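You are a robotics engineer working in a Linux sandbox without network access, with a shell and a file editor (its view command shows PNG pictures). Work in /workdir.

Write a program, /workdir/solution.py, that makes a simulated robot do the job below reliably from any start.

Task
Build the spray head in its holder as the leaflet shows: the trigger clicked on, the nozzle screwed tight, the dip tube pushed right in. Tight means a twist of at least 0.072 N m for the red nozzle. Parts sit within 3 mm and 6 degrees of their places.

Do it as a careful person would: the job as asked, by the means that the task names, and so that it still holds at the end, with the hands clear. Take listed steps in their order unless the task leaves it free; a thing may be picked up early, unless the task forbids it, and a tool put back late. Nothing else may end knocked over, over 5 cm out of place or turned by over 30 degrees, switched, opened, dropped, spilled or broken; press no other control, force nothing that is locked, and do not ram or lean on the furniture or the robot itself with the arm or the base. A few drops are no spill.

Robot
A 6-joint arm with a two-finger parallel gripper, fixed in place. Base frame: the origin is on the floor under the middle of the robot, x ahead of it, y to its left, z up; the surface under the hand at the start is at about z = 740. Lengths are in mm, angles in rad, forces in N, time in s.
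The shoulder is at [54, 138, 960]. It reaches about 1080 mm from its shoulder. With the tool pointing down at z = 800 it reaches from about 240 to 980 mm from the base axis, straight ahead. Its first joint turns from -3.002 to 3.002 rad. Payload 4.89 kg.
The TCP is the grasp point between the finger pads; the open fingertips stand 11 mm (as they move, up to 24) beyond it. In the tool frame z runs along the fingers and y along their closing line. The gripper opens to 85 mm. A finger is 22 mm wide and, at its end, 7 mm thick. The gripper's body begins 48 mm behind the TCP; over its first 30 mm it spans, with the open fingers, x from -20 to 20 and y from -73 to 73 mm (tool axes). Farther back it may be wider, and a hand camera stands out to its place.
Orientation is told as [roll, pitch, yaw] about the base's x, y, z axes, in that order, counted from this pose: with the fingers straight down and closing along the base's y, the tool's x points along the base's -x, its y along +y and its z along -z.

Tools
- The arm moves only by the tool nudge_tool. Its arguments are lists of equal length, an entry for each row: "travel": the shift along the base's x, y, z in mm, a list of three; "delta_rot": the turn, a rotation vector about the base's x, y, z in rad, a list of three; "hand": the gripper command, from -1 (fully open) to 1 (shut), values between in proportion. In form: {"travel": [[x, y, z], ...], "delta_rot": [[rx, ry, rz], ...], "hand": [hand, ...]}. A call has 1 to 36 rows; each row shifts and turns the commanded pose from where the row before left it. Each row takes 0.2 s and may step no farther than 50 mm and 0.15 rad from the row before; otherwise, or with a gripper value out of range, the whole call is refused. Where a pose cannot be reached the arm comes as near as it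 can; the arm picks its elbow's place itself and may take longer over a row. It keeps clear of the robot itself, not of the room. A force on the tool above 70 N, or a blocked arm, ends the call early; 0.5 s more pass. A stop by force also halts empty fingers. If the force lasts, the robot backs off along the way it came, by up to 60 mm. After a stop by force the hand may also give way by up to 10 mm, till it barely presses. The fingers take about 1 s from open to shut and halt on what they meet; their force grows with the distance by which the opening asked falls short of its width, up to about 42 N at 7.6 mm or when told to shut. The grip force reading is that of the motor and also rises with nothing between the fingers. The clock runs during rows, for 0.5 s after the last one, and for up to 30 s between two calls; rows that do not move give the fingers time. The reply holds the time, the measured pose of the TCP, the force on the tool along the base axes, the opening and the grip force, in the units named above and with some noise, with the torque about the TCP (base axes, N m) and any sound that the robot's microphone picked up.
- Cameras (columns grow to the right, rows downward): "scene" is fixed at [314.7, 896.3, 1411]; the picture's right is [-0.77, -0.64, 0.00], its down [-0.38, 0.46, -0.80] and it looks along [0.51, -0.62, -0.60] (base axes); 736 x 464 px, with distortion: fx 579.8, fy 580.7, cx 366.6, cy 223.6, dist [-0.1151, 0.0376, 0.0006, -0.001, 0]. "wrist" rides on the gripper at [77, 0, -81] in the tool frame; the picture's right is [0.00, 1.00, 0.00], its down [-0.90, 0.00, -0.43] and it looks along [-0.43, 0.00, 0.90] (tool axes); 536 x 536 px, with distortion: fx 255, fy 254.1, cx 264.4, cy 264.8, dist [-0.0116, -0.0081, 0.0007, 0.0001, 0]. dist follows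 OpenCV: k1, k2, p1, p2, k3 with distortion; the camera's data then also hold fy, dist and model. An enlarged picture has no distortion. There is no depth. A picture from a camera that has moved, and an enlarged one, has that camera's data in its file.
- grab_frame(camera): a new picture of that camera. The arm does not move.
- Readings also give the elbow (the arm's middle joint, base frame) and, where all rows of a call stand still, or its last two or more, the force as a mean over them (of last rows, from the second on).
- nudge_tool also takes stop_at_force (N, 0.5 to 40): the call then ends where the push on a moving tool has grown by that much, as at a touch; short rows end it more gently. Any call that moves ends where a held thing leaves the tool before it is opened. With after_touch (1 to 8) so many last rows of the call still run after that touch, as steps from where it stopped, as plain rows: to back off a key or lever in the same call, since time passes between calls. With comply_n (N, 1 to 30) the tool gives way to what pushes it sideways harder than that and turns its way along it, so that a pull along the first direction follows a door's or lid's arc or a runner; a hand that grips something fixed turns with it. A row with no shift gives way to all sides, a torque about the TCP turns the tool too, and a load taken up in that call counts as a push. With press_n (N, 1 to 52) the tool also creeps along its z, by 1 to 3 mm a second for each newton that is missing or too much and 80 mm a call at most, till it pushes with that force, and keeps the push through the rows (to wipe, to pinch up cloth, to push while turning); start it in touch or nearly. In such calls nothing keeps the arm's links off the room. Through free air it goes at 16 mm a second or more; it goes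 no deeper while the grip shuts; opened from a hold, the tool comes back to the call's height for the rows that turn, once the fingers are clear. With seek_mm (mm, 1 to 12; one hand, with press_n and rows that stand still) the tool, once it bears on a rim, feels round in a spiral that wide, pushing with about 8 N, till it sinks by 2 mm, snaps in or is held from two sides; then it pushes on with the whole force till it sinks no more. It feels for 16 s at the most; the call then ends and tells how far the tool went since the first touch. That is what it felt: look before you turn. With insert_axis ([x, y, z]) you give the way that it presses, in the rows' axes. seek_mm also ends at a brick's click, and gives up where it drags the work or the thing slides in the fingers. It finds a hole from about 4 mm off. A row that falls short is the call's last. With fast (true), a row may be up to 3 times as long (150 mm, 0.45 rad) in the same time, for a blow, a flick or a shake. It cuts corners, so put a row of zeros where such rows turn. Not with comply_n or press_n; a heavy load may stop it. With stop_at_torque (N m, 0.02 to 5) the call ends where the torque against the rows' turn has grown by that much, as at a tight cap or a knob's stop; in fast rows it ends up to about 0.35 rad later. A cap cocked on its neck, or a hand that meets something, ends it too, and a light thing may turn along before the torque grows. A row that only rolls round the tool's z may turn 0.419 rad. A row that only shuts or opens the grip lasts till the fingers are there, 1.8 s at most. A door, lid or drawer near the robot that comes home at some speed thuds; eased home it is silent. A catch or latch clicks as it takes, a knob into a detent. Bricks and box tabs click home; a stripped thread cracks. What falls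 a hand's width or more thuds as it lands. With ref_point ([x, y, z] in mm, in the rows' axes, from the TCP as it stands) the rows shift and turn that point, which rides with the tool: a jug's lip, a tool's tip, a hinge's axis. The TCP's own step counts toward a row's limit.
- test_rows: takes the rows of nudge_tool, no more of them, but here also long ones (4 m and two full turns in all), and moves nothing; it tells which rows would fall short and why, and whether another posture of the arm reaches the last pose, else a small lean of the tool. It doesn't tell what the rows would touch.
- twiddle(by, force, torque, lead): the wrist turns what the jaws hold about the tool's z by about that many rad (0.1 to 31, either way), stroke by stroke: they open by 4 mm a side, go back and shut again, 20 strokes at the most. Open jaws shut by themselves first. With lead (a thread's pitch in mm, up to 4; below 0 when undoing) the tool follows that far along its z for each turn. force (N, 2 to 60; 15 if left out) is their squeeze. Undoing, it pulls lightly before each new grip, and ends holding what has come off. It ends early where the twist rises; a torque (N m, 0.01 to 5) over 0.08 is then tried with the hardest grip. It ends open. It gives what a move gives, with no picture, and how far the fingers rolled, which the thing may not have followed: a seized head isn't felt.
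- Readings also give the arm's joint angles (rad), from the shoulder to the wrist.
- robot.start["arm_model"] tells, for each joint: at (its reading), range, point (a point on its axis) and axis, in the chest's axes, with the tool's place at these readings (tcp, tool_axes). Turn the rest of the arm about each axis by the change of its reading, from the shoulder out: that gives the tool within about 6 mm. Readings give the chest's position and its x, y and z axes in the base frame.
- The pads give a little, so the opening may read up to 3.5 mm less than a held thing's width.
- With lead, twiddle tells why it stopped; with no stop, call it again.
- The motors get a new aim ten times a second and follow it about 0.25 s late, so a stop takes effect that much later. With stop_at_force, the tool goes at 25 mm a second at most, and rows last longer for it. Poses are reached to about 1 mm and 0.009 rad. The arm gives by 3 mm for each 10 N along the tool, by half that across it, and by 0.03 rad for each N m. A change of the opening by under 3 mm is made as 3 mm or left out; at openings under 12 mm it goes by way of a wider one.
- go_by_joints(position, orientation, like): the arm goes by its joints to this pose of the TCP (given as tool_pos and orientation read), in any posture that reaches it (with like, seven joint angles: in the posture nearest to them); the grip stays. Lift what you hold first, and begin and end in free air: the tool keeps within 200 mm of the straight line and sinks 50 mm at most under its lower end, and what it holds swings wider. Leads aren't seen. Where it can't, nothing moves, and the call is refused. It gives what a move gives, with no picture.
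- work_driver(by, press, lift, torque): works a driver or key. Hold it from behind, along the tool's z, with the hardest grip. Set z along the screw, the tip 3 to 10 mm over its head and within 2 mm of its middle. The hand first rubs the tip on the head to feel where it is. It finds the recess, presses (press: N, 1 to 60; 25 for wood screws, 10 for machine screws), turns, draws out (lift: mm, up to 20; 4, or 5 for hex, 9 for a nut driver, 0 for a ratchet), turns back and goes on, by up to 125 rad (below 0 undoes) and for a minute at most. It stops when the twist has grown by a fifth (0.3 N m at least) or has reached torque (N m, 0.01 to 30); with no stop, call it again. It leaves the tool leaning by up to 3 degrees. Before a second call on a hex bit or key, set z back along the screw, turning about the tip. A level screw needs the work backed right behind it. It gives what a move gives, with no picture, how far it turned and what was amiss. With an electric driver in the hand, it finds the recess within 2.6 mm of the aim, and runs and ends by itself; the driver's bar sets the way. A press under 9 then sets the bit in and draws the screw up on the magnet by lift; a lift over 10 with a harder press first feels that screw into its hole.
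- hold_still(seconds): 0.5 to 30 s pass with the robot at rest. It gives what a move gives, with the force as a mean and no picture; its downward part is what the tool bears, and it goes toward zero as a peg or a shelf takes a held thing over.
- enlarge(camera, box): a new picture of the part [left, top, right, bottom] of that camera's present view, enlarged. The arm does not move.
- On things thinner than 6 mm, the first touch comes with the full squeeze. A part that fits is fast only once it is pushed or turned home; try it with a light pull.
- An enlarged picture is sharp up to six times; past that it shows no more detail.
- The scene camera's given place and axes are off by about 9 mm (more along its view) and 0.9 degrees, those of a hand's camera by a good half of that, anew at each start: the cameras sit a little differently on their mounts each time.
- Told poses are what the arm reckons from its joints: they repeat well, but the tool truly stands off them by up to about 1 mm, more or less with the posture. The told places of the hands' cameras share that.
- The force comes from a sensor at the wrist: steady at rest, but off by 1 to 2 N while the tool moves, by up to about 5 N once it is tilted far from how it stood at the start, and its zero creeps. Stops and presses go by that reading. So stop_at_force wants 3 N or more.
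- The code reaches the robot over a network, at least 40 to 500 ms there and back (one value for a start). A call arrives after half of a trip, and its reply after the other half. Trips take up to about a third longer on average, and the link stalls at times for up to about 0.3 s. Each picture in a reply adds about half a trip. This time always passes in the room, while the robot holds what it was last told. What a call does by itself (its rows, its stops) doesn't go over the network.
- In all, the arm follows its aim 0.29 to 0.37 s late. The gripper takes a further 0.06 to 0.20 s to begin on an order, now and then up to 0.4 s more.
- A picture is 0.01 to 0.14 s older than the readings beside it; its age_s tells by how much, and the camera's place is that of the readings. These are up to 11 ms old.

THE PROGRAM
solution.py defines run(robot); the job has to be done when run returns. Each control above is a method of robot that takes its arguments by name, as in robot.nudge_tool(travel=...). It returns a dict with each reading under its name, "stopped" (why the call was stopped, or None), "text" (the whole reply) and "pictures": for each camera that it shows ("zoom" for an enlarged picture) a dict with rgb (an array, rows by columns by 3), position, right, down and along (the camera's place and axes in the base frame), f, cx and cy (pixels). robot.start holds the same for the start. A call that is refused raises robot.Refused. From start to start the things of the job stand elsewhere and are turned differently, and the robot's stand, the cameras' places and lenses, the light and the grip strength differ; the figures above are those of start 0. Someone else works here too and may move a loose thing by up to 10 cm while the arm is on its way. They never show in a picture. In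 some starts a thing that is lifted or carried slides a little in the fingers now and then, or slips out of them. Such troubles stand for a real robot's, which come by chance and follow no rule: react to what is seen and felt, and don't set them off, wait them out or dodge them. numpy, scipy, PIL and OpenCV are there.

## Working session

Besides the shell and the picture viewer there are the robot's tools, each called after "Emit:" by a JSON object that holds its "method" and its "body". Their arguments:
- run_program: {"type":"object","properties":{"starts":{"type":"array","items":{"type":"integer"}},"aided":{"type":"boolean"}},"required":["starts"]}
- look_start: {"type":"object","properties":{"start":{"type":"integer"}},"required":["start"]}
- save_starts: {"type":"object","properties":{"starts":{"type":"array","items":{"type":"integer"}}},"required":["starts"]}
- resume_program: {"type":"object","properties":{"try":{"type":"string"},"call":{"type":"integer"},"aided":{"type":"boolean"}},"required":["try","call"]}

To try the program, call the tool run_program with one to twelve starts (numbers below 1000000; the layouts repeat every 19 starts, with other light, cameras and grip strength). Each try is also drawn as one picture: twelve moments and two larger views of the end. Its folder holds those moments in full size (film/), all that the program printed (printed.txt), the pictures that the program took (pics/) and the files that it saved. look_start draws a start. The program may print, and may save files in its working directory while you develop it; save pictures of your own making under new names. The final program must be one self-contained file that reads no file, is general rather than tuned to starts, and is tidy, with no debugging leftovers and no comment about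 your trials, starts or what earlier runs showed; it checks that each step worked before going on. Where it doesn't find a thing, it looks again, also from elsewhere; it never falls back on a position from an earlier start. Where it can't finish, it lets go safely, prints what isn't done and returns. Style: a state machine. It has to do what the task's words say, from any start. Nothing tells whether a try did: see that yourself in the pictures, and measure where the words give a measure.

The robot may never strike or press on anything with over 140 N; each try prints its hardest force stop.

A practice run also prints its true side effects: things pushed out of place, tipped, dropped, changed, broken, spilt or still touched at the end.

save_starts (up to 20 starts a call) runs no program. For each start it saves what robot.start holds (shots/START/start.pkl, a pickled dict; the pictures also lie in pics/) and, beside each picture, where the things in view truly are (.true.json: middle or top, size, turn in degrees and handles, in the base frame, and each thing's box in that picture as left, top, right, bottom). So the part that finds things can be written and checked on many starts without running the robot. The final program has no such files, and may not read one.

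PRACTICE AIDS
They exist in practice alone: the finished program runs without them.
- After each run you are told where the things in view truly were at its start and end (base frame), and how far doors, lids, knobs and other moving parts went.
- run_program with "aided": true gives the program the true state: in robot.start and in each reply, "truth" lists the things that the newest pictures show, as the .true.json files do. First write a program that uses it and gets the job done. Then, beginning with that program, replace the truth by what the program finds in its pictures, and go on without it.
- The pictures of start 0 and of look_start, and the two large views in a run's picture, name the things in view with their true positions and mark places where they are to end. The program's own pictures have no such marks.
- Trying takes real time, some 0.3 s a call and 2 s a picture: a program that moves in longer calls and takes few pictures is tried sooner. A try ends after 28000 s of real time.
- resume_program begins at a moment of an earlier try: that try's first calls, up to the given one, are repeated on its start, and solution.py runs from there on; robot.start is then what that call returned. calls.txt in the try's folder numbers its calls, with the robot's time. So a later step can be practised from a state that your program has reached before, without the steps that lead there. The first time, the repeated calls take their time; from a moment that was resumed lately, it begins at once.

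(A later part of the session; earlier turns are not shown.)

Emit:
{"method": "run_program", "body": {"starts": [50,51,52,53,54,55,56,39,41,42,46,47], "aided": true}}

```text
start 50: the program ran to its end; ended at 829 s after 440 calls; force stops 0; side effects: none; picture: runs/023_start50/film.png
truly, at the start (base frame, mm): spray head holder middle [711.0, 327.0, 772.0], turned 27.0 degrees; pump body middle [747.0, 625.0, 785.0], turned 166.0 degrees; steel spring middle [614.0, 45.0, 756.0], turned -40.0 degrees; blue piston middle [586.0, 185.0, 761.0], turned 16.0 degrees; orange swirl pin middle [831.0, 162.0, 759.0], turned 61.0 degrees; white dip tube middle [610.0, 130.0, 753.0], turned 8.0 degrees; green trigger middle [645.0, 513.0, 765.0], turned -90.0 degrees; red nozzle middle [880.0, 18.0, 750.0], turned 91.0 degrees
truly, at the end (base frame, mm): spray head holder middle [711.0, 328.0, 772.0], turned 27.0 degrees; pump body middle [664.0, 303.0, 809.0], turned 27.0 degrees; blue piston middle [664.0, 303.0, 819.0], turned 28.0 degrees; white dip tube middle [754.0, 350.0, 789.0], turned 28.0 degrees; green trigger middle [671.0, 307.0, 834.0], turned 28.0 degrees; red nozzle middle [642.0, 291.0, 844.0], turned 5.0 degrees; blue work board middle [720.0, 320.0, 755.0], turned -90.0 degrees; leaflet middle [1026.0, 322.0, 873.0], turned -88.0 degrees
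setback: the body is not home
setback: the part has left the fingers
setback: the part has left the fingers
done: the spray head is built

start 51: the program ran to its end; ended at 1035 s after 509 calls; force stops 0; side effects: none; picture: runs/023_start51/film.png
truly, at the start (base frame, mm): spray head holder middle [576.0, 338.0, 772.0], turned -95.0 degrees; pump body middle [638.0, 666.0, 785.0], turned 0.0 degrees; steel spring middle [482.0, 95.0, 756.0], turned 60.0 degrees; blue piston middle [652.0, 267.0, 761.0], turned -104.0 degrees; orange swirl pin middle [530.0, 149.0, 759.0], turned -135.0 degrees; white dip tube middle [443.0, 327.0, 753.0], turned -79.0 degrees; green trigger middle [506.0, 594.0, 757.0], turned 129.0 degrees; red nozzle middle [637.0, 95.0, 760.0], turned 48.0 degrees; blue work board middle [570.0, 370.0, 755.0], turned -90.0 degrees
truly, at the end (base frame, mm): spray head holder middle [577.0, 339.0, 772.0], turned -95.0 degrees; pump body middle [582.0, 392.0, 809.0], turned -95.0 degrees; white dip tube middle [574.0, 291.0, 789.0], turned -95.0 degrees; green trigger middle [581.0, 384.0, 834.0], turned -95.0 degrees; red nozzle middle [584.0, 416.0, 844.0], turned 35.0 degrees; blue work board middle [570.0, 370.0, 755.0], turned -90.0 degrees; leaflet middle [845.0, 457.0, 873.0], turned -89.0 degrees
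setback: the part has left the fingers
setback: the pin does not go in
setback: the pin does not go in
setback: the tube is not home
done: the spray head is built

start 52: the program ran to its end; ended at 201 s after 109 calls; force stops 0; side effects: none; picture: runs/023_start52/film.png
truly, at the start (base frame, mm): spray head holder middle [672.0, 399.0, 772.0], turned -60.0 degrees; pump body middle [829.0, 559.0, 785.0], turned -37.0 degrees; steel spring middle [863.0, 92.0, 747.0], turned -85.0 degrees; blue piston middle [872.0, 341.0, 747.0], turned 95.0 degrees; orange swirl pin middle [616.0, 140.0, 759.0], turned 170.0 degrees; white dip tube middle [614.0, 251.0, 753.0], turned -2.0 degrees; green trigger middle [641.0, 584.0, 757.0], turned 150.0 degrees; red nozzle middle [821.0, 98.0, 760.0], turned -132.0 degrees; blue work board middle [720.0, 370.0, 755.0], turned -90.0 degrees
truly, at the end (base frame, mm): spray head holder middle [672.0, 399.0, 772.0], turned -60.0 degrees; pump body middle [645.0, 444.0, 809.0], turned -59.0 degrees; steel spring middle [913.0, 86.0, 747.0], turned -86.0 degrees; blue piston middle [872.0, 341.0, 747.0], turned 95.0 degrees; orange swirl pin middle [616.0, 140.0, 759.0], turned 170.0 degrees; white dip tube middle [614.0, 251.0, 753.0], turned -2.0 degrees; green trigger middle [641.0, 584.0, 757.0], turned 150.0 degrees; red nozzle middle [821.0, 98.0, 760.0], turned -132.0 degrees; blue work board middle [720.0, 370.0, 755.0], turned -90.0 degrees; leaflet middle [1034.0, 412.0, 873.0], turned -100.0 degrees
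setback: the spring has moved
setback: there is no clear way
setback: there is no clear way
setback: there is no clear way
setback: there is no clear way
setback: there is no clear way
setback: there is no clear way
setback: there is no clear way
setback: there is no clear way
setback: there is no clear way
setback: there is no clear way
setback: there is no clear way
setback: there is no clear way
setback: there is no clear way
setback: there is no clear way
not done: spring, piston, trigger, pin, nozzle, tube

start 53: the program ran to its end; ended at 626 s after 318 calls; force stops 0; side effects: none; picture: runs/023_start53/film.png
truly, at the start (base frame, mm): spray head holder middle [638.0, 353.0, 772.0], turned -91.0 degrees; pump body middle [715.0, 501.0, 785.0], turned 173.0 degrees; steel spring middle [505.0, 106.0, 756.0], turned -100.0 degrees; blue piston middle [723.0, 231.0, 761.0], turned -24.0 degrees; orange swirl pin middle [491.0, 301.0, 759.0], turned 6.0 degrees; white dip tube middle [475.0, 204.0, 750.0], turned 76.0 degrees; green trigger middle [549.0, 557.0, 757.0], turned -165.0 degrees; red nozzle middle [738.0, 107.0, 760.0], turned 74.0 degrees; blue work board middle [618.0, 354.0, 755.0], turned -91.0 degrees; leaflet middle [907.0, 302.0, 873.0], turned -100.0 degrees
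truly, at the end (base frame, mm): spray head holder middle [639.0, 354.0, 772.0], turned -91.0 degrees; pump body middle [640.0, 406.0, 809.0], turned -90.0 degrees; blue piston middle [639.0, 408.0, 819.0], turned 43.0 degrees; white dip tube middle [638.0, 305.0, 789.0], turned -91.0 degrees; green trigger middle [639.0, 399.0, 834.0], turned -91.0 degrees; red nozzle middle [640.0, 431.0, 844.0], turned 65.0 degrees; blue work board middle [618.0, 354.0, 755.0], turned -91.0 degrees; leaflet middle [907.0, 302.0, 873.0], turned -100.0 degrees
setback: the nozzle has moved
setback: the part has left the fingers
done: the spray head is built

start 54: the program ran to its end; ended at 903 s after 464 calls; force stops 0; side effects: none; picture: runs/023_start54/film.png
truly, at the start (base frame, mm): spray head holder middle [628.0, 261.0, 772.0], turned 38.0 degrees; pump body middle [643.0, 516.0, 785.0], turned 120.0 degrees; steel spring middle [769.0, 16.0, 746.0], turned -95.0 degrees; blue piston middle [493.0, 187.0, 761.0], turned 160.0 degrees; orange swirl pin middle [627.0, 109.0, 759.0], turned -138.0 degrees; white dip tube middle [495.0, 72.0, 754.0], turned 98.0 degrees; green trigger middle [536.0, 436.0, 757.0], turned 6.0 degrees; red nozzle middle [715.0, 10.0, 760.0], turned -1.0 degrees; blue work board middle [623.0, 256.0, 755.0], turned -93.0 degrees
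truly, at the end (base frame, mm): spray head holder middle [628.0, 261.0, 772.0], turned 38.0 degrees; pump body middle [588.0, 229.0, 809.0], turned 38.0 degrees; steel spring middle [664.0, 444.0, 755.0], turned 120.0 degrees; blue piston middle [493.0, 187.0, 761.0], turned 160.0 degrees; white dip tube middle [495.0, 72.0, 754.0], turned 98.0 degrees; green trigger middle [536.0, 436.0, 757.0], turned 6.0 degrees; red nozzle middle [715.0, 10.0, 760.0], turned -1.0 degrees; blue work board middle [623.0, 257.0, 755.0], turned -93.0 degrees; leaflet middle [924.0, 257.0, 873.0], turned -96.0 degrees; orange t-shirt middle [836.0, 723.0, 770.0], its own corners (two of the hem, then the upper outer ends) [[804.0, 712.0, 748.0], [830.0, 705.0, 741.0], [894.0, 637.0, 741.0], [809.0, 823.0, 742.0]], the middle of its top edge [880.0, 740.0, 742.0], 22% lying open
not done: spring, piston, trigger, pin, nozzle, tube

start 55: the program ran to its end; ended at 942 s after 485 calls; force stops 0; side effects: none; picture: runs/023_start55/film.png
truly, at the start (base frame, mm): spray head holder middle [740.0, 370.0, 772.0], turned -90.0 degrees; pump body middle [810.0, 650.0, 785.0], turned 76.0 degrees; steel spring middle [867.0, 322.0, 747.0], turned 105.0 degrees; blue piston middle [701.0, 168.0, 761.0], turned -13.0 degrees; orange swirl pin middle [645.0, 224.0, 759.0], turned 41.0 degrees; white dip tube middle [568.0, 195.0, 745.0], turned -91.0 degrees; green trigger middle [682.0, 533.0, 757.0], turned 65.0 degrees; red nozzle middle [841.0, 126.0, 760.0], turned -147.0 degrees
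truly, at the end (base frame, mm): spray head holder middle [740.0, 370.0, 772.0], turned -90.0 degrees; pump body middle [740.0, 422.0, 809.0], turned -89.0 degrees; blue piston middle [740.0, 423.0, 819.0], turned 73.0 degrees; white dip tube middle [570.0, 195.0, 745.0], turned -89.0 degrees; green trigger middle [741.0, 415.0, 834.0], turned -89.0 degrees; red nozzle middle [740.0, 447.0, 844.0], turned -148.0 degrees; blue work board middle [720.0, 370.0, 755.0], turned -90.0 degrees; leaflet middle [1010.0, 340.0, 873.0], turned -96.0 degrees
setback: there is no room to grip the tube
setback: there is no room to grip the tube
setback: there is no room to grip the tube
setback: there is no room to grip the tube
setback: there is no room to grip the tube
setback: there is no room to grip the tube
setback: the tube is not between the fingers
setback: the tube is not between the fingers
setback: there is no room to grip the tube
setback: the tube is not between the fingers
setback: there is no room to grip the tube
setback: there is no room to grip the tube
setback: there is no room to grip the tube
setback: there is no room to grip the tube
setback: there is no room to grip the tube
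not done: tube

start 56: the program ran to its end; ended at 715 s after 385 calls; force stops 0; side effects: none; picture: runs/023_start56/film.png
truly, at the start (base frame, mm): spray head holder middle [657.0, 324.0, 772.0], turned 85.0 degrees; pump body middle [732.0, 589.0, 785.0], turned -26.0 degrees; steel spring middle [550.0, 69.0, 756.0], turned -13.0 degrees; blue piston middle [460.0, 176.0, 747.0], turned -88.0 degrees; orange swirl pin middle [489.0, 237.0, 759.0], turned -39.0 degrees; white dip tube middle [537.0, 118.0, 754.0], turned 13.0 degrees; green trigger middle [537.0, 445.0, 757.0], turned -58.0 degrees; red nozzle middle [734.0, 77.0, 760.0], turned 145.0 degrees; blue work board middle [620.0, 320.0, 755.0], turned -90.0 degrees; leaflet middle [878.0, 270.0, 873.0], turned -89.0 degrees
truly, at the end (base frame, mm): spray head holder middle [656.0, 324.0, 772.0], turned 85.0 degrees; pump body middle [652.0, 271.0, 809.0], turned 86.0 degrees; blue piston middle [652.0, 270.0, 819.0], turned -25.0 degrees; white dip tube middle [660.0, 372.0, 789.0], turned 85.0 degrees; green trigger middle [652.0, 279.0, 834.0], turned 85.0 degrees; red nozzle middle [650.0, 246.0, 844.0], turned 123.0 degrees; leaflet middle [878.0, 270.0, 873.0], turned -89.0 degrees; blue work board middle [620.0, 320.0, 755.0], turned -90.0 degrees
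done: the spray head is built

start 39: the program ran to its end; ended at 1096 s after 582 calls; force stops 0; side effects: none; picture: runs/023_start39/film.png
truly, at the start (base frame, mm): spray head holder middle [586.0, 299.0, 772.0], turned 125.0 degrees; pump body middle [741.0, 481.0, 785.0], turned 73.0 degrees; steel spring middle [636.0, -9.0, 756.0], turned 131.0 degrees; blue piston middle [742.0, 185.0, 761.0], turned -160.0 degrees; orange swirl pin middle [672.0, 77.0, 759.0], turned -151.0 degrees; white dip tube middle [539.0, 62.0, 762.0], turned 46.0 degrees; green trigger middle [572.0, 468.0, 757.0], turned -12.0 degrees; red nozzle middle [743.0, 1.0, 760.0], turned -143.0 degrees; blue work board middle [620.0, 270.0, 755.0], turned -90.0 degrees
truly, at the end (base frame, mm): spray head holder middle [586.0, 299.0, 772.0], turned 125.0 degrees; pump body middle [616.0, 257.0, 809.0], turned 125.0 degrees; blue piston middle [617.0, 257.0, 819.0], turned 153.0 degrees; orange swirl pin middle [605.0, 505.0, 753.0], turned -60.0 degrees; white dip tube middle [539.0, 62.0, 762.0], turned 46.0 degrees; green trigger middle [612.0, 263.0, 834.0], turned 125.0 degrees; red nozzle middle [743.0, 1.0, 760.0], turned -143.0 degrees; blue work board middle [620.0, 270.0, 755.0], turned -90.0 degrees; orange t-shirt middle [836.0, 723.0, 770.0], its own corners (two of the hem, then the upper outer ends) [[804.0, 712.0, 748.0], [830.0, 705.0, 741.0], [894.0, 637.0, 741.0], [809.0, 823.0, 742.0]], the middle of its top edge [880.0, 740.0, 742.0], 22% lying open; leaflet middle [907.0, 234.0, 873.0], turned -84.0 degrees
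setback: the body is not home
setback: the spring has moved
setback: the pin is not between the fingers
not done: pin, nozzle, tube

start 41: the program ran to its end; ended at 881 s after 405 calls; force stops 0; side effects: none; picture: runs/023_start41/film.png
truly, at the start (base frame, mm): spray head holder middle [590.0, 320.0, 772.0], turned -90.0 degrees; pump body middle [584.0, 638.0, 785.0], turned 101.0 degrees; steel spring middle [718.0, 302.0, 746.0], turned 132.0 degrees; blue piston middle [549.0, 135.0, 761.0], turned 53.0 degrees; orange swirl pin middle [702.0, 252.0, 759.0], turned -17.0 degrees; white dip tube middle [489.0, 179.0, 766.0], turned 82.0 degrees; green trigger middle [495.0, 513.0, 765.0], turned -90.0 degrees; red nozzle middle [725.0, 16.0, 750.0], turned -114.0 degrees; blue work board middle [570.0, 320.0, 755.0], turned -90.0 degrees; leaflet middle [851.0, 344.0, 873.0], turned -97.0 degrees
truly, at the end (base frame, mm): spray head holder middle [590.0, 320.0, 772.0], turned -90.0 degrees; pump body middle [591.0, 372.0, 809.0], turned -90.0 degrees; steel spring middle [479.0, 375.0, 755.0], turned 90.0 degrees; blue piston middle [549.0, 135.0, 761.0], turned 53.0 degrees; orange swirl pin middle [702.0, 252.0, 759.0], turned -17.0 degrees; white dip tube middle [489.0, 180.0, 766.0], turned 82.0 degrees; green trigger middle [495.0, 513.0, 765.0], turned -90.0 degrees; red nozzle middle [725.0, 16.0, 750.0], turned -114.0 degrees; blue work board middle [570.0, 320.0, 755.0], turned -90.0 degrees; leaflet middle [851.0, 344.0, 873.0], turned -97.0 degrees
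setback: there is no room to grip the spring
setback: there is no room to grip the spring
not done: spring, piston, trigger, pin, nozzle, tube

start 42: the program ran to its end; ended at 664 s after 358 calls; force stops 0; side effects: none; picture: runs/023_start42/film.png
truly, at the start (base frame, mm): spray head holder middle [620.0, 342.0, 772.0], turned 89.0 degrees; pump body middle [713.0, 656.0, 785.0], turned 51.0 degrees; steel spring middle [587.0, 94.0, 756.0], turned -96.0 degrees; blue piston middle [754.0, 179.0, 761.0], turned 113.0 degrees; orange swirl pin middle [506.0, 288.0, 759.0], turned -90.0 degrees; white dip tube middle [517.0, 158.0, 752.0], turned 175.0 degrees; green trigger middle [593.0, 599.0, 757.0], turned 132.0 degrees; red nozzle middle [722.0, 124.0, 760.0], turned 89.0 degrees; blue work board middle [620.0, 370.0, 755.0], turned -90.0 degrees
truly, at the end (base frame, mm): spray head holder middle [621.0, 342.0, 772.0], turned 89.0 degrees; pump body middle [620.0, 289.0, 809.0], turned 89.0 degrees; blue piston middle [620.0, 288.0, 819.0], turned -175.0 degrees; white dip tube middle [622.0, 390.0, 789.0], turned 89.0 degrees; green trigger middle [620.0, 297.0, 834.0], turned 89.0 degrees; red nozzle middle [619.0, 264.0, 844.0], turned 88.0 degrees; blue work board middle [620.0, 370.0, 755.0], turned -90.0 degrees; leaflet middle [925.0, 454.0, 873.0], turned -98.0 degrees
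setback: the spring has moved
setback: the part has left the fingers
done: the spray head is built

start 46: the program ran to its end; ended at 837 s after 392 calls; force stops 0; side effects: none; picture: runs/023_start46/film.png
truly, at the start (base frame, mm): spray head holder middle [699.0, 351.0, 772.0], turned -78.0 degrees; pump body middle [687.0, 553.0, 785.0], turned 6.0 degrees; steel spring middle [615.0, 41.0, 756.0], turned -123.0 degrees; blue piston middle [546.0, 182.0, 761.0], turned 37.0 degrees; orange swirl pin middle [725.0, 88.0, 759.0], turned 81.0 degrees; white dip tube middle [590.0, 138.0, 764.0], turned -90.0 degrees; green trigger middle [631.0, 500.0, 757.0], turned 5.0 degrees; red nozzle middle [834.0, 38.0, 750.0], turned -95.0 degrees
truly, at the end (base frame, mm): spray head holder middle [700.0, 352.0, 772.0], turned -78.0 degrees; pump body middle [690.0, 403.0, 809.0], turned -78.0 degrees; blue piston middle [690.0, 404.0, 819.0], turned 137.0 degrees; white dip tube middle [710.0, 304.0, 789.0], turned -79.0 degrees; green trigger middle [691.0, 396.0, 834.0], turned -78.0 degrees; red nozzle middle [685.0, 428.0, 844.0], turned -6.0 degrees; blue work board middle [670.0, 320.0, 755.0], turned -90.0 degrees; leaflet middle [929.0, 315.0, 873.0], turned -91.0 degrees
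setback: the part has left the fingers
done: the spray head is built

start 47: the program ran to its end; ended at 675 s after 371 calls; force stops 0; side effects: none; picture: runs/023_start47/film.png
truly, at the start (base frame, mm): spray head holder middle [694.0, 381.0, 772.0], turned -79.0 degrees; pump body middle [758.0, 617.0, 785.0], turned 82.0 degrees; steel spring middle [526.0, 58.0, 747.0], turned 177.0 degrees; blue piston middle [791.0, 160.0, 761.0], turned -124.0 degrees; orange swirl pin middle [635.0, 172.0, 759.0], turned 150.0 degrees; white dip tube middle [572.0, 84.0, 765.0], turned 71.0 degrees; green trigger middle [595.0, 513.0, 765.0], turned -90.0 degrees; red nozzle middle [761.0, 47.0, 760.0], turned -113.0 degrees
truly, at the end (base frame, mm): spray head holder middle [694.0, 382.0, 772.0], turned -79.0 degrees; pump body middle [684.0, 434.0, 809.0], turned -78.0 degrees; blue piston middle [683.0, 435.0, 819.0], turned -27.0 degrees; white dip tube middle [704.0, 335.0, 789.0], turned -79.0 degrees; green trigger middle [685.0, 426.0, 834.0], turned -78.0 degrees; red nozzle middle [678.0, 458.0, 844.0], turned -99.0 degrees; blue work board middle [670.0, 320.0, 755.0], turned -90.0 degrees; leaflet middle [959.0, 266.0, 873.0], turned -79.0 degrees
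setback: the body does not go in
done: the spray head is built
```

```bash
cd /workdir; python3 dev/rep.py 023; cut -c1-230 runs/023_start52/debug.txt | sed -n '/STATE find spring/,$p' | head -60
```

```text
== 023_start39 layout 1 calls 580 t 1089 | put_downs ['pin', 'pin', 'pin', 'pin', 'pin', 'pin', 'pin', 'pin', 'pin', 'pin', 'pin', 'pin', 'pin', 'pin'] | ['not done: pin, nozzle, tube']
     [88] setback: the body is not home
     [126] setback: the spring has moved
     [252] setback: the pin is not between the fingers
     off: body[1 0 0] spring[ 0 -2 0] piston[ 1 -1 0] trigger[ 0 -1 0] pin[ 235 -134 -88] nozzle[-257  42 -84] tube[-215 174 -27]
== 023_start41 layout 3 calls 403 t 874 | put_downs ['spring', 'spring', 'spring', 'spring', 'spring', 'spring', 'spring', 'spring', 'spring', 'spring', 'spring', 'spring', 'spring'] | ['not done: spring, piston, trigger, pin, nozzle, tube']
     [87] setback: there is no room to grip the spring
     [95] setback: there is no room to grip the spring
     off: body[0 1 0] spring[ -2 -111 -45] piston[238 -41 -58] trigger[-148 -95 -69] pin[145 112 -82] nozzle[381 135 -94] tube[ 92 -101 -23]
== 023_start42 layout 4 calls 354 t 658 | put_downs ['tube'] | ['done: the spray head is built']
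     [70] setback: the spring has moved
     [299] setback: the part has left the fingers
     off: body[-1 0 0] spring[-2 -2 0] piston[-1 0 0] trigger[-1 0 0] pin[0 1 0] nozzle[-1 1 0] tube[0 0 0]
== 023_start46 layout 8 calls 388 t 828 | put_downs ['trigger', 'trigger', 'nozzle', 'nozzle'] | ['done: the spray head is built']
     [145] setback: the part has left the fingers
     off: body[0 1 0] spring[1 2 0] piston[0 1 0] trigger[0 0 0] pin[0 1 0] nozzle[0 1 0] tube[1 0 0]
== 023_start47 layout 9 calls 367 t 668 | put_downs ['spring'] | ['done: the spray head is built']
     [90] setback: the body does not go in
     off: body[-1 0 0] spring[ 1 -1 0] piston[-1 -1 0] trigger[0 0 0] pin[ 0 -1 0] nozzle[ 0 -1 0] tube[0 1 0]
== 023_start50 layout 12 calls 436 t 822 | put_downs ['nozzle', 'nozzle'] | ['done: the spray head is built']
     [68] setback: the body is not home
     [371] setback: the part has left the fingers
     [388] setback: the part has left the fingers
     off: body[-1 -1 0] spring[ 0 -1 0] piston[ 0 -1 0] trigger[-1 -1 0] pin[ 0 -1 0] nozzle[-1 -2 0] tube[0 0 0]
== 023_start51 layout 13 calls 505 t 1026 | put_downs ['pin'] | ['done: the spray head is built']
     [158] setback: the part has left the fingers
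     [271] setback: the pin does not go in
     [333] setback: the pin does not go in
     [464] setback: the tube is not home
     off: body[-1 0 0] spring[-1 0 0] piston[0 0 0] trigger[-1 0 0] pin[0 0 0] nozzle[0 0 0] tube[0 1 0]
== 023_start52 layout 14 calls 108 t 200 | put_downs ['body'] | ['not done: spring, piston, trigger, pin, nozzle, tube']
     [93] setback: the spring has moved
     [95] setback: there is no clear way
     [96] setback: there is no clear way
     [97] setback: there is no clear way
     [98] setback: there is no clear way
     [99] setback: there is no clear way
     [100] setback: there is no clear way
     [101] setback: there is no clear way
     [102] setback: there is no clear way
     [103] setback: there is no clear way
     [104] setback: there is no clear way
     [105] setback: there is no clear way
     [106] setback: there is no clear way
     [107] setback: there is no clear way
     [108] setback: there is no clear way
     off: body[ 0 -1 0] spring[445 52 -53] piston[203 144 -72] trigger[-131  66 -77] pin[ 274 -178 -82] nozzle[412 -21 -84] tube[ 51 -124 -36]
== 023_start53 layout 15 calls 314 t 619 | put_downs ['tube'] | ['done: the spray head is built']
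     [214] setback: the nozzle has moved
     [267] setback: the part has left the fingers
     off: body[0 0 0] spring[-1 0 0] piston[-1 -1 0] trigger[ 0 -1 0] pin[0 0 0] nozzle[0 0 0] tube[1 0 0]
== 023_start54 layout 16 calls 462 t 896 | put_downs ['spring', 'spring', 'spring', 'spring', 'spring', 'spring', 'spring', 'spring', 'spring', 'spring', 'spring', 'spring', 'spring', 'spring', 'spring'] | ['not done: spring, piston, trigger, pin, nozzle, tube']
     off: body[ 1 -1 0] spring[194 122 -45] piston[-99 25 -58] trigger[ 80 195 -77] pin[ -17 -119 -82] nozzle[ -9 -251 -84] tube[-269 -67 -35]
== 023_start55 layout 17 calls 484 t 934 | put_downs ['spring', 'pin'] | ['not done: tube']
     [340] setback: there is no room to grip the tube
     [348] setback: there is no room to grip the tube
     [356] setback: there is no room to grip the tube
     [364] setback: there is no room to grip the tube
     [372] setback: there is no room to grip the tube
     [380] setback: there is no room to grip the tube
     [396] setback: the tube is not between the fingers
     [414] setback: the tube is not between the fingers
     [424] setback: there is no room to grip the tube
     [442] setback: the tube is not between the fingers
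     [452] setback: there is no room to grip the tube
     [460] setback: there is no room to grip the tube
     [468] setback: there is no room to grip the tube
     [476] setback: there is no room to grip the tube
     [484] setback: there is no room to grip the tube
     off: body[0 0 0] spring[-1 1 0] piston[0 0 0] trigger[0 1 0] pin[-1 0 0] nozzle[0 0 0] tube[ 127 -170 -44]
== 023_start56 layout 18 calls 381 t 709 | put_downs ['piston', 'piston', 'trigger', 'tube'] | ['done: the spray head is built']
     off: body[-1 -1 0] spring[-1 -2 0] piston[-1 -1 0] trigger[-1 0 0] pin[ 0 -1 0] nozzle[-1 -1 0] tube[0 0 0]
[81] STATE find spring t=152 cpu=49
[90]   examine ['0.31(0.77/-1.0/-0)', '0.32(0.78/1.0/-0)', '-0.37(0.55/-0.7/-5)', '-0.13(0.52/0.3/-2)', '-0.11(0.52/0.6/5)', '-0.26(0.56/-0.0/-3)', '-0.51(0.63/-0.0/-7)']
[90] study spring ['nozzle'] 0.777 [864.85  93.06 739.63] x->-51.9 z[-0. -0.  1.] middle [864.85  93.06 746.43] TRUE [863.0, 92.0, 747.0] yaw -85.0 tilt 0
[90] STATE plan spring t=163 cpu=54
[90] plan False 4 5.74 20.2 [871.85  88.83 769.63] x->148.8 z[-0.293  0.177 -0.939] 5.936 [699.94 111.77 778.7 ] x->-180.0 z[-0.343  0.    -0.939]
[90] STATE pick spring t=163 cpu=56
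[93] confirm spring False 0.11 [-2.95 -2.42 -0.  ] 0.0
[93] setback: the spring has moved
[93] STATE recover spring t=175 cpu=56
[95] STATE find spring t=182 cpu=56
[95] setback: there is no clear way
[95] STATE recover spring t=182 cpu=56
[96] STATE find spring t=184 cpu=56
[96] setback: there is no clear way
[96] STATE recover spring t=184 cpu=56
[97] STATE find spring t=186 cpu=56
[97] setback: there is no clear way
[97] STATE recover spring t=186 cpu=56
[98] STATE find spring t=187 cpu=56
[98] setback: there is no clear way
[98] STATE recover spring t=187 cpu=57
[99] STATE find spring t=188 cpu=57
[99] setback: there is no clear way
[99] STATE recover spring t=188 cpu=57
[100] STATE find spring t=190 cpu=57
[100] setback: there is no clear way
[100] STATE recover spring t=190 cpu=57
[101] STATE find spring t=191 cpu=57
[101] setback: there is no clear way
[101] STATE recover spring t=191 cpu=57
[102] STATE find spring t=192 cpu=57
[102] setback: there is no clear way
[102] STATE recover spring t=192 cpu=57
[103] STATE find spring t=194 cpu=57
[103] setback: there is no clear way
[103] STATE recover spring t=194 cpu=57
[104] STATE find spring t=195 cpu=57
[104] setback: there is no clear way
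[104] STATE recover spring t=195 cpu=57
[105] STATE find spring t=196 cpu=57
[105] setback: there is no clear way
[105] STATE recover spring t=196 cpu=57
[106] STATE find spring t=197 cpu=57
[106] setback: there is no clear way
[106] STATE recover spring t=197 cpu=57
[107] STATE find spring t=199 cpu=57
[107] setback: there is no clear way
[107] STATE recover spring t=199 cpu=57
[108] STATE find spring t=200 cpu=57
[108] setback: there is no clear way
[108] STATE give_up spring t=200 cpu=58
```

```bash
cd /workdir; cut -c1-250 runs/023_start54/debug.txt | sed -n '/STATE find spring/,$p' | grep -v "stopped\|line up" | head -70
```

```text
[98] STATE find spring t=160 cpu=36
[107]   examine ['0.25(0.75/-0.0/1)', '0.12(0.67/-0.0/1)', '-0.10(0.61/-0.9/-3)', '-0.17(0.61/0.5/-4)', '-0.17(0.59/-0.5/-4)', '0.12(0.68/-0.0/1)', '0.22(0.75/-0.0/1)']
[107] study spring ['nozzle'] 0.754 [777.34  14.31 746.78] x->-94.6 z[-0.997  0.081 -0.   ] middle [770.57  14.86 746.78] TRUE [769.0, 16.0, 746.0] yaw -95.0 tilt 90
[107] STATE plan spring t=170 cpu=41
[107] plan False 9 6.956 20.2 [770.57  14.86 766.62] x->175.4 z[ 0. -0. -1.] 6.965 [665.1  444.19 774.15] x->-150.0 z[-0.  0. -1.]
[107] STATE pick spring t=170 cpu=55
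[110] confirm spring False 0.74 [-0.09 -0.12 -0.  ] 0.032
[114] gripped 11.5 of 11.2 short 0.0 standoff 19 [-0.3 -0.1  0.2] [0.01, -0.02, 0.02]
[115] STATE put_down spring t=201 cpu=56
[120] put down [0.09 0.32 1.45]
[122] STATE find spring t=216 cpu=56
[130]   examine ['0.27(0.71/-0.0/2)', '0.23(0.67/0.0/2)', '-0.10(0.57/0.8/-4)', '-0.06(0.60/-0.8/-4)', '0.20(0.64/-0.3/-1)', '0.24(0.70/-0.0/2)', '0.23(0.68/0.0/2)']
[130] study spring [] 0.713 [659.15 440.18 756.5 ] x->-59.9 z[ 0.865  0.502 -0.   ] middle [665.04 443.6  756.5 ] TRUE [663.0, 444.0, 755.0] yaw -60.0 tilt 90
[130] STATE plan spring t=225 cpu=61
[130] plan False 9 6.963 20.2 [665.04 443.6  776.35] x->-149.9 z[-0. -0. -1.] 6.965 [665.1  444.19 774.15] x->-150.0 z[-0.  0. -1.]
[130] STATE pick spring t=225 cpu=73
[133] confirm spring False 0.7 [-0.61  0.21 -0.  ] 0.0
[137] gripped 11.5 of 11.2 short 0.0 standoff 19 [-0.3 -0.4 -0.4] [0.07, -0.03, 0.03]
[138] STATE put_down spring t=254 cpu=73
[143] put down [ 0.15 -0.37  2.38]
[145] STATE find spring t=264 cpu=73
[153]   examine ['0.20(0.68/0.1/-1)', '0.27(0.68/0.0/2)', '-0.08(0.62/-0.9/-4)', '-0.09(0.61/0.9/-4)', '-0.01(0.64/0.4/-3)', '-0.15(0.64/-0.1/-4)', '-0.29(0.62/0.1/-4)']
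[153] study spring [] 0.676 [672.02 446.89 756.18] x->-62.4 z[-0.886 -0.464  0.   ] middle [666.   443.74 756.18] TRUE [664.0, 444.0, 755.0] yaw -60.0 tilt 90
[153] STATE plan spring t=272 cpu=78
[153] plan False 9 6.985 20.2 [666.   443.74 776.03] x->-152.4 z[-0. -0. -1.] 6.965 [665.1  444.19 774.15] x->-150.0 z[-0.  0. -1.]
[153] STATE pick spring t=272 cpu=90
[156] confirm spring False 0.73 [-0.5   0.51  0.  ] -0.021
[160] gripped 12.1 of 11.2 short 0.0 standoff 19 [-0.6 -0.8 -0.6] [0.1, -0.08, 0.01]
[161] STATE put_down spring t=301 cpu=91
[166] put down [0.12 0.65 0.94]
[168] STATE find spring t=312 cpu=91
[176]   examine ['0.11(0.62/0.1/3)', '0.30(0.70/-0.0/2)', '-0.11(0.61/-0.7/-4)', '-0.05(0.63/0.9/-4)', '0.19(0.61/0.4/-1)', '0.14(0.66/0.1/0)', '-0.11(0.68/-0.1/-4)']
[176] study spring [] 0.7 [673.21 444.92 756.57] x->-63.6 z[-0.896 -0.445 -0.   ] middle [667.12 441.89 756.57] TRUE [665.0, 442.0, 755.0] yaw -60.0 tilt 90
[176] STATE plan spring t=320 cpu=95
[176] plan False 9 6.994 20.2 [667.12 441.89 776.41] x->-153.6 z[ 0.  0. -1.] 6.965 [665.1  444.19 774.15] x->-150.0 z[-0.  0. -1.]
[176] STATE pick spring t=320 cpu=109
[179] confirm spring False 0.7 [-0.33  0.19 -0.  ] -0.02
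[183] gripped 12.1 of 11.2 short 0.0 standoff 19 [-0.3  0.1  0. ] [-0.01, -0.05, 0.02]
[184] STATE put_down spring t=350 cpu=109
[189] put down [0.13 0.54 1.84]
[191] STATE find spring t=361 cpu=109
[199]   examine ['0.30(0.73/0.0/2)', '0.21(0.69/0.0/1)', '-0.17(0.60/-0.8/-4)', '-0.07(0.56/0.7/-3)', '-0.01(0.62/0.5/-3)', '-0.19(0.68/0.1/-5)', '-0.19(0.68/0.1/-4)']
[199] study spring [] 0.727 [657.75 443.7  756.15] x->-60.1 z[0.867 0.499 0.   ] middle [663.64 447.1  756.15] TRUE [661.0, 446.0, 755.0] yaw -60.0 tilt 90
[199] STATE plan spring t=370 cpu=113
[199] plan False 9 6.968 20.2 [663.64 447.1  776.  ] x->-150.1 z[ 0.  0. -1.] 6.965 [665.1  444.19 774.15] x->-150.0 z[-0.  0. -1.]
[199] STATE pick spring t=370 cpu=126
[202] confirm spring False 0.7 [-0.19  0.07 -0.  ] 0.014
[206] gripped 12.1 of 11.2 short 0.0 standoff 19 [-0.3  0.3 -0.8] [-0.04, -0.03, 0.03]
[207] STATE put_down spring t=399 cpu=126
[212] put down [ 0.46 -0.03  1.83]
[214] STATE find spring t=410 cpu=126
[222]   examine ['0.23(0.66/-0.0/2)', '0.25(0.69/0.0/2)', '0.08(0.59/0.5/-2)', '-0.04(0.60/-0.8/-3)', '0.09(0.59/-0.3/-1)', '0.23(0.68/0.0/2)', '0.25(0.70/-0.0/2)']
[222] study spring [] 0.703 [659.71 440.5  756.46] x->-60.2 z[ 0.868  0.497 -0.   ] middle [665.61 443.88 756.46] TRUE [663.0, 444.0, 755.0] yaw 120.0 tilt 90
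[222] STATE plan spring t=419 cpu=130
[222] plan False 9 6.966 20.2 [665.61 443.88 776.31] x->-150.2 z[-0. -0. -1.] 6.965 [665.1  444.19 774.15] x->-150.0 z[-0.  0. -1.]
[222] STATE pick spring t=419 cpu=140
[225] confirm spring False 0.68 [-0.38  0.35 -0.  ] -0.009
[229] gripped 11.5 of 11.2 short 0.0 standoff 19 [-0.7  0.3  0. ] [-0.04, -0.09, 0.02]
[230] STATE put_down spring t=445 cpu=140
[243] put down [-0.13  0.44  1.33]
[245] STATE find spring t=466 cpu=141
[253]   examine ['0.32(0.75/-0.0/3)', '0.05(0.63/0.1/-2)', '0.19(0.62/-0.3/-1)', '-0.08(0.57/0.8/-4)', '-0.12(0.56/-0.8/-4)', '-0.11(0.61/0.1/-3)', '-0.18(0.54/0.1/-3)']
[253] study spring [] 0.746 [671.14 447.32 757.2 ] x->-60.1 z[-0.867 -0.498 -0.   ] middle [665.25 443.93 757.2 ] TRUE [663.0, 444.0, 755.0] yaw 120.0 tilt 90
[253] STATE plan spring t=474 cpu=145
[253] plan False 9 6.966 20.2 [665.25 443.93 777.05] x->-150.1 z[ 0.  0. -1.] 6.965 [665.1  444.19 774.15] x->-150.0 z[-0.  0. -1.]
[253] STATE pick spring t=474 cpu=156
[256] confirm spring False 0.68 [-0.45  0.14 -0.  ] 0.007
[260] gripped 11.5 of 11.2 short 0.0 standoff 19 [-1.1 -0.5 -0.3] [0.07, -0.16, 0.04]
[261] STATE put_down spring t=502 cpu=157
[266] put down [-0.22 -0.34  2.77]
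```

```bash
cd /workdir; for s in 50 39 47; do echo == $s; cut -c1-260 runs/023_start$s/debug.txt | sed -n '/STATE find body/,/STATE find spring/p' | grep -v "stopped\|line up\|scan\|examine" | head -48; done
```

```text
== 50
[17] STATE find body t=24 cpu=23
[24] study holder [] 0.764 [712.28 327.7  748.7 ] x->27.4 z[-0.  0.  1.] middle [712.28 327.7  771.6 ] TRUE [711.0, 327.0, 772.0] yaw 27.0 tilt 0
[31] study body [] 0.858 [772.37 619.58 750.01] x->166.3 z[-0. -0.  1.] middle [748.08 625.49 786.01] TRUE [747.0, 625.0, 785.0] yaw 166.0 tilt 0
[31] STATE plan body t=60 cpu=30
[31] plan True 8 4.687 33 [766.59 620.99 791.78] x->-13.7 z[ 0.369 -0.09  -0.925] 5.741 [ 5.95  0.   41.78] x->180.0 z[-0.38   0.    -0.925]
[31] STATE pick body t=60 cpu=30
[34] confirm body False 0.81 [-1.41 -0.17 -0.  ] -0.0
[36] confirm body False 0.83 [-0.22  0.04 -0.  ] 0.0
[40] gripped 24.1 of 24 short 0.0 standoff 63 [-0.6  0.4  0.8] [-0.01, -0.02, 0.05]
[41] STATE carry body t=86 cpu=30
[42] in hand body 0.81 [-0.18 -0.15  0.  ] [-0.    0.    0.01]
[42] in hand body 0.89 [-0.26 -0.13  0.12] [-0.   -0.01  0.01]
[45] in hand body 0.84 [ 0.02 -0.05 -0.  ] [ 0. -0. -0.]
[45] in hand body 0.91 [ 0.11 -0.01 -0.08] [-0.   -0.01 -0.  ]
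[46] confirm holder False 0.75 [ 0.35  0.33 -0.  ] -0.002
[47] STATE insert body t=99 cpu=31
[53] insert 0 0 4.984 out 2.617 [-0.1  0.   2.9]
[53] STATE release body t=110 cpu=31
[55] STATE inspect body t=115 cpu=31
[62] base 0.71 [-0.66  0.43  0.  ] 0.012
[62] AFTER body 0.844 0.746 [0.4  0.33] [4.08] 0.079 False TRUE [665.0, 304.0, 812.0] yaw 27.0 tilt 4 TRUE [665.0, 304.0, 812.0] yaw 27.0 tilt 4
[68] base 0.72 [ 0.32 -0.42  0.  ] -0.007
[68] AFTER body 0.804 0.689 [0.33 0.47] [4.18] 0.079 False TRUE [665.0, 304.0, 812.0] yaw 27.0 tilt 4 TRUE [665.0, 304.0, 812.0] yaw 27.0 tilt 4
[68] setback: the body is not home
[68] STATE plan body t=132 cpu=40
[68] plan True 10 6.647 33 [640.72 291.44 818.49] x->-152.8 z[ 0.069  0.041 -0.997] 6.888 [-3.   -0.   43.54] x->180.0 z[ 0.  0. -1.]
[68] STATE pick body t=132 cpu=40
[71] confirm body False 0.75 [ 0.05 -0.1  -0.  ] 0.001
[75] gripped 24.1 of 24 short 0.0 standoff 63 [-0.6  0.8  0.7] [-0.11, -0.07, 0.04]
[77] STATE carry body t=155 cpu=40
[78] in hand body 0.79 [ 1.47 -0.08  0.  ] [0. 0. 0.]
[78] in hand body 0.87 [0.6  0.06 0.3 ] [ 0.   -0.01 -0.  ]
[81] in hand body 0.8 [ 0.   -0.03  0.  ] [-0.  0.  0.]
[81] in hand body 0.82 [-0.62 -0.03 -0.01] [-0.   -0.01  0.  ]
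[82] confirm holder False 0.75 [-0.38  0.56  0.  ] 0.004
[83] STATE insert body t=162 cpu=41
[87] insert 0 0 9.155 out 6.735 [ 1.5 -0.9  2.2]
[92] insert 0 0.7 9.535 out 7.088 [ 1.  -1.8  1.1]
[97] insert 0 -0.7 9.088 out 6.667 [-1.1  0.   2.6]
[102] insert 1 0 9.267 out 6.741 [ 1.7 -1.   2.7]
[107] insert -1 0 3.841 out 1.155 [-0.7  0.3  0.5]
[107] STATE release body t=197 cpu=41
[109] STATE inspect body t=202 cpu=41
[116] base 0.758 [ 0.53 -0.55 -0.  ] -0.008
[116] AFTER body 0.826 0.728 [0.15 0.81] [1.22] 0.006 False TRUE [665.0, 304.0, 809.0] yaw 28.0 tilt 0 TRUE [665.0, 304.0, 809.0] yaw 28.0 tilt 0
[116] STATE find spring t=210 cpu=44
== 39
[17] STATE find body t=22 cpu=23
[24] study holder [] 0.819 [586.83 299.24 748.7 ] x->125.0 z[-0. -0.  1.] middle [586.83 299.24 771.6 ] TRUE [586.0, 299.0, 772.0] yaw 125.0 tilt 0
[31] study body [] 0.763 [733.33 457.6  749.8 ] x->72.7 z[-0. -0.  1.] middle [740.78 481.47 785.8 ] TRUE [741.0, 481.0, 785.0] yaw 73.0 tilt 0
[31] STATE plan body t=58 cpu=32
[31] plan True 10 6.58 33 [732.44 454.74 793.34] x->-107.3 z[ 0.  0. -1.] 5.994 [-3.   -0.   43.54] x->-180.0 z[ 0.  0. -1.]
[31] STATE pick body t=58 cpu=32
[34] confirm body False 0.77 [-0.42 -0.   -0.  ] 0.006
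[38] gripped 24.0 of 24 short 0.0 standoff 63 [-0.1  0.   0.2] [-0.02, -0.02, 0.03]
[39] STATE carry body t=79 cpu=33
[40] in hand body 0.73 [ 1.06 -0.3   0.  ] [-0.   -0.    0.01]
[40] in hand body 0.81 [-0.43 -0.1   0.55] [-0.   -0.01  0.  ]
[43] in hand body 0.74 [-0.27 -0.24  0.  ] [0.   0.   0.01]
[43] in hand body 0.8 [-1.65 -0.06  1.07] [0. 0. 0.]
[44] confirm holder False 0.76 [-0.8   0.84  0.  ] -0.006
[45] STATE insert body t=87 cpu=34
[53] insert 0 0 6.074 out 3.611 [ 0.3 -0.2  0.6]
[58] insert 0 0.7 6.711 out 4.257 [1.8 2.5 1.2]
[63] insert 0 -0.7 5.757 out 3.265 [0.2 0.3 0.4]
[68] insert 1 0 5.765 out 3.447 [ 0.3 -0.4  2.1]
[73] insert -1 0 5.147 out 2.746 [ 0.2 -0.5  1.8]
[73] STATE release body t=124 cpu=34
[75] STATE inspect body t=129 cpu=34
[82] base 0.808 [ 0.76 -0.31 -0.  ] 0.003
[82] AFTER body 0.798 0.739 [-0.53  0.46] [3.59] 0.069 False TRUE [617.0, 256.0, 812.0] yaw 125.0 tilt 4 TRUE [617.0, 256.0, 812.0] yaw 125.0 tilt 4
[88] base 0.749 [ 0.12 -0.21 -0.  ] 0.001
[88] AFTER body 0.734 0.698 [-0.35  0.55] [3.95] 0.068 False TRUE [617.0, 256.0, 812.0] yaw 125.0 tilt 4 TRUE [617.0, 256.0, 812.0] yaw 125.0 tilt 4
[88] setback: the body is not home
[88] STATE plan body t=146 cpu=41
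[88] plan True 11 6.245 33 [632.84 232.84 818.57] x->125.0 z[-0.039  0.056 -0.998] 6.435 [-3.   -0.   43.54] x->0.0 z[ 0. -0. -1.]
[88] STATE pick body t=146 cpu=41
[91] confirm body False 0.78 [ 0.01 -0.29  0.  ] 0.001
[95] gripped 24.0 of 24 short 0.0 standoff 63 [-0.4 -0.4  0.6] [0.02, 0.02, 0.03]
[97] STATE carry body t=169 cpu=41
[98] in hand body 0.81 [ 0.69 -0.    0.  ] [0. 0. 0.]
[98] in hand body 0.87 [0.5  0.01 0.4 ] [ 0.  0. -0.]
[101] in hand body 0.8 [0.03 0.01 0.  ] [0. 0. 0.]
[101] in hand body 0.83 [-0.06 -0.05  0.19] [-0.01  0.   -0.  ]
[102] confirm holder False 0.92 [-0.41 -0.75  0.  ] 0.0
[103] STATE insert body t=176 cpu=43
[107] insert 0 0 4.042 out 1.642 [-0.1 -0.6  0.6]
[107] STATE release body t=184 cpu=43
[109] STATE inspect body t=189 cpu=43
[116] base 0.772 [ 0.24  0.79 -0.  ] 0.001
[116] AFTER body 0.797 0.741 [-0.37 -0.06] [0.96] 0.004 False TRUE [617.0, 256.0, 809.0] yaw 125.0 tilt 0 TRUE [617.0, 256.0, 809.0] yaw 125.0 tilt 0
[116] STATE find spring t=198 cpu=45
== 47
[17] STATE find body t=20 cpu=22
[24] study holder [] 0.879 [693.31 380.67 748.7 ] x->-78.5 z[-0.  0.  1.] middle [693.31 380.67 771.6 ] TRUE [694.0, 381.0, 772.0] yaw -79.0 tilt 0
[31] study body [] 0.773 [754.07 591.57 749.6 ] x->82.5 z[-0.  0.  1.] middle [757.33 616.36 785.6 ] TRUE [758.0, 617.0, 785.0] yaw 82.0 tilt 0
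[31] STATE plan body t=56 cpu=31
[31] plan True 10 5.191 33 [753.68 588.59 793.15] x->-97.5 z[ 0. -0. -1.] 6.082 [-3.    0.   43.54] x->180.0 z[ 0. -0. -1.]
[31] STATE pick body t=56 cpu=31
[34] confirm body False 0.75 [0.28 0.26 0.  ] 0.0
[38] gripped 23.9 of 24 short 0.0 standoff 63 [-0.1  0.2  1.1] [-0.02, -0.01, 0.03]
[39] STATE carry body t=77 cpu=31
[40] in hand body 0.82 [-0.92 -0.2   0.  ] [ 0.01 -0.    0.01]
[40] in hand body 0.85 [-1.52 -0.2   0.53] [0.01 0.   0.  ]
[43] in hand body 0.67 [-0.14  0.15 -0.  ] [ 0. -0. -0.]
[43] in hand body 0.72 [-0.99 -0.13  2.77] [0.01 0.05 0.  ]
[44] confirm holder False 0.78 [-0.29 -0.07  0.  ] -0.002
[45] STATE insert body t=88 cpu=32
[49] insert 0 0 5.413 out 3.159 [-0.1  0.2  2.8]
[54] insert 0 0.7 5.659 out 3.301 [-0.3 -0.1  2.2]
[59] insert 0 -0.7 5.801 out 3.417 [ 2.9 -1.7  0.7]
[64] insert 1 0 5.617 out 3.242 [-0.8  0.   3. ]
[69] insert -1 0 5.642 out 3.301 [ 1.2 -2.5  1. ]
[74] insert 0 1.4 6.401 out 3.655 [-1.7 -2.2  1.1]
[79] insert 0 -1.4 5.955 out 3.314 [ 3.2 -0.1  0.3]
[84] insert 1.8 0.4 6.114 out 3.513 [-0.2  0.4  1.2]
[89] insert -1.8 -0.4 5.413 out 3.246 [ 0.8 -3.7  0.6]
[90] setback: the body does not go in
[90] STATE recover body t=148 cpu=32
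[93] STATE find body t=156 cpu=32
[100] study holder [] 0.868 [692.96 381.52 748.7 ] x->-78.4 z[-0.  0.  1.] middle [692.96 381.52 771.6 ] TRUE [693.0, 382.0, 772.0] yaw -79.0 tilt 0
[100] STATE replan body t=164 cpu=35
[100] STATE carry body t=164 cpu=35
[101] in hand body 0.63 [ 0.21 -0.    0.  ] [-0.  0. -0.]
[101] in hand body 0.85 [-1.11  0.18  2.65] [-0.    0.04 -0.01]
[104] in hand body 0.74 [ 0.05  0.04 -0.  ] [-0.  0. -0.]
[104] in hand body 0.7 [ 0.34 -0.29 -0.14] [0.   0.   0.01]
[105] confirm holder False 0.8 [-0.54 -0.29  0.  ] -0.003
[106] STATE insert body t=176 cpu=36
[109] insert 0 0 2.419 out 0.141 [ 2.  -2.2  1. ]
[109] STATE release body t=183 cpu=36
[111] STATE inspect body t=188 cpu=36
[118] base 0.755 [ 0.42  0.35 -0.  ] -0.0
[118] AFTER body 0.805 0.723 [-0.16 -0.78] [0.85] 0.004 False TRUE [682.0, 433.0, 809.0] yaw -78.0 tilt 0 TRUE [682.0, 433.0, 809.0] yaw -78.0 tilt 0
[118] STATE find spring t=198 cpu=39
```

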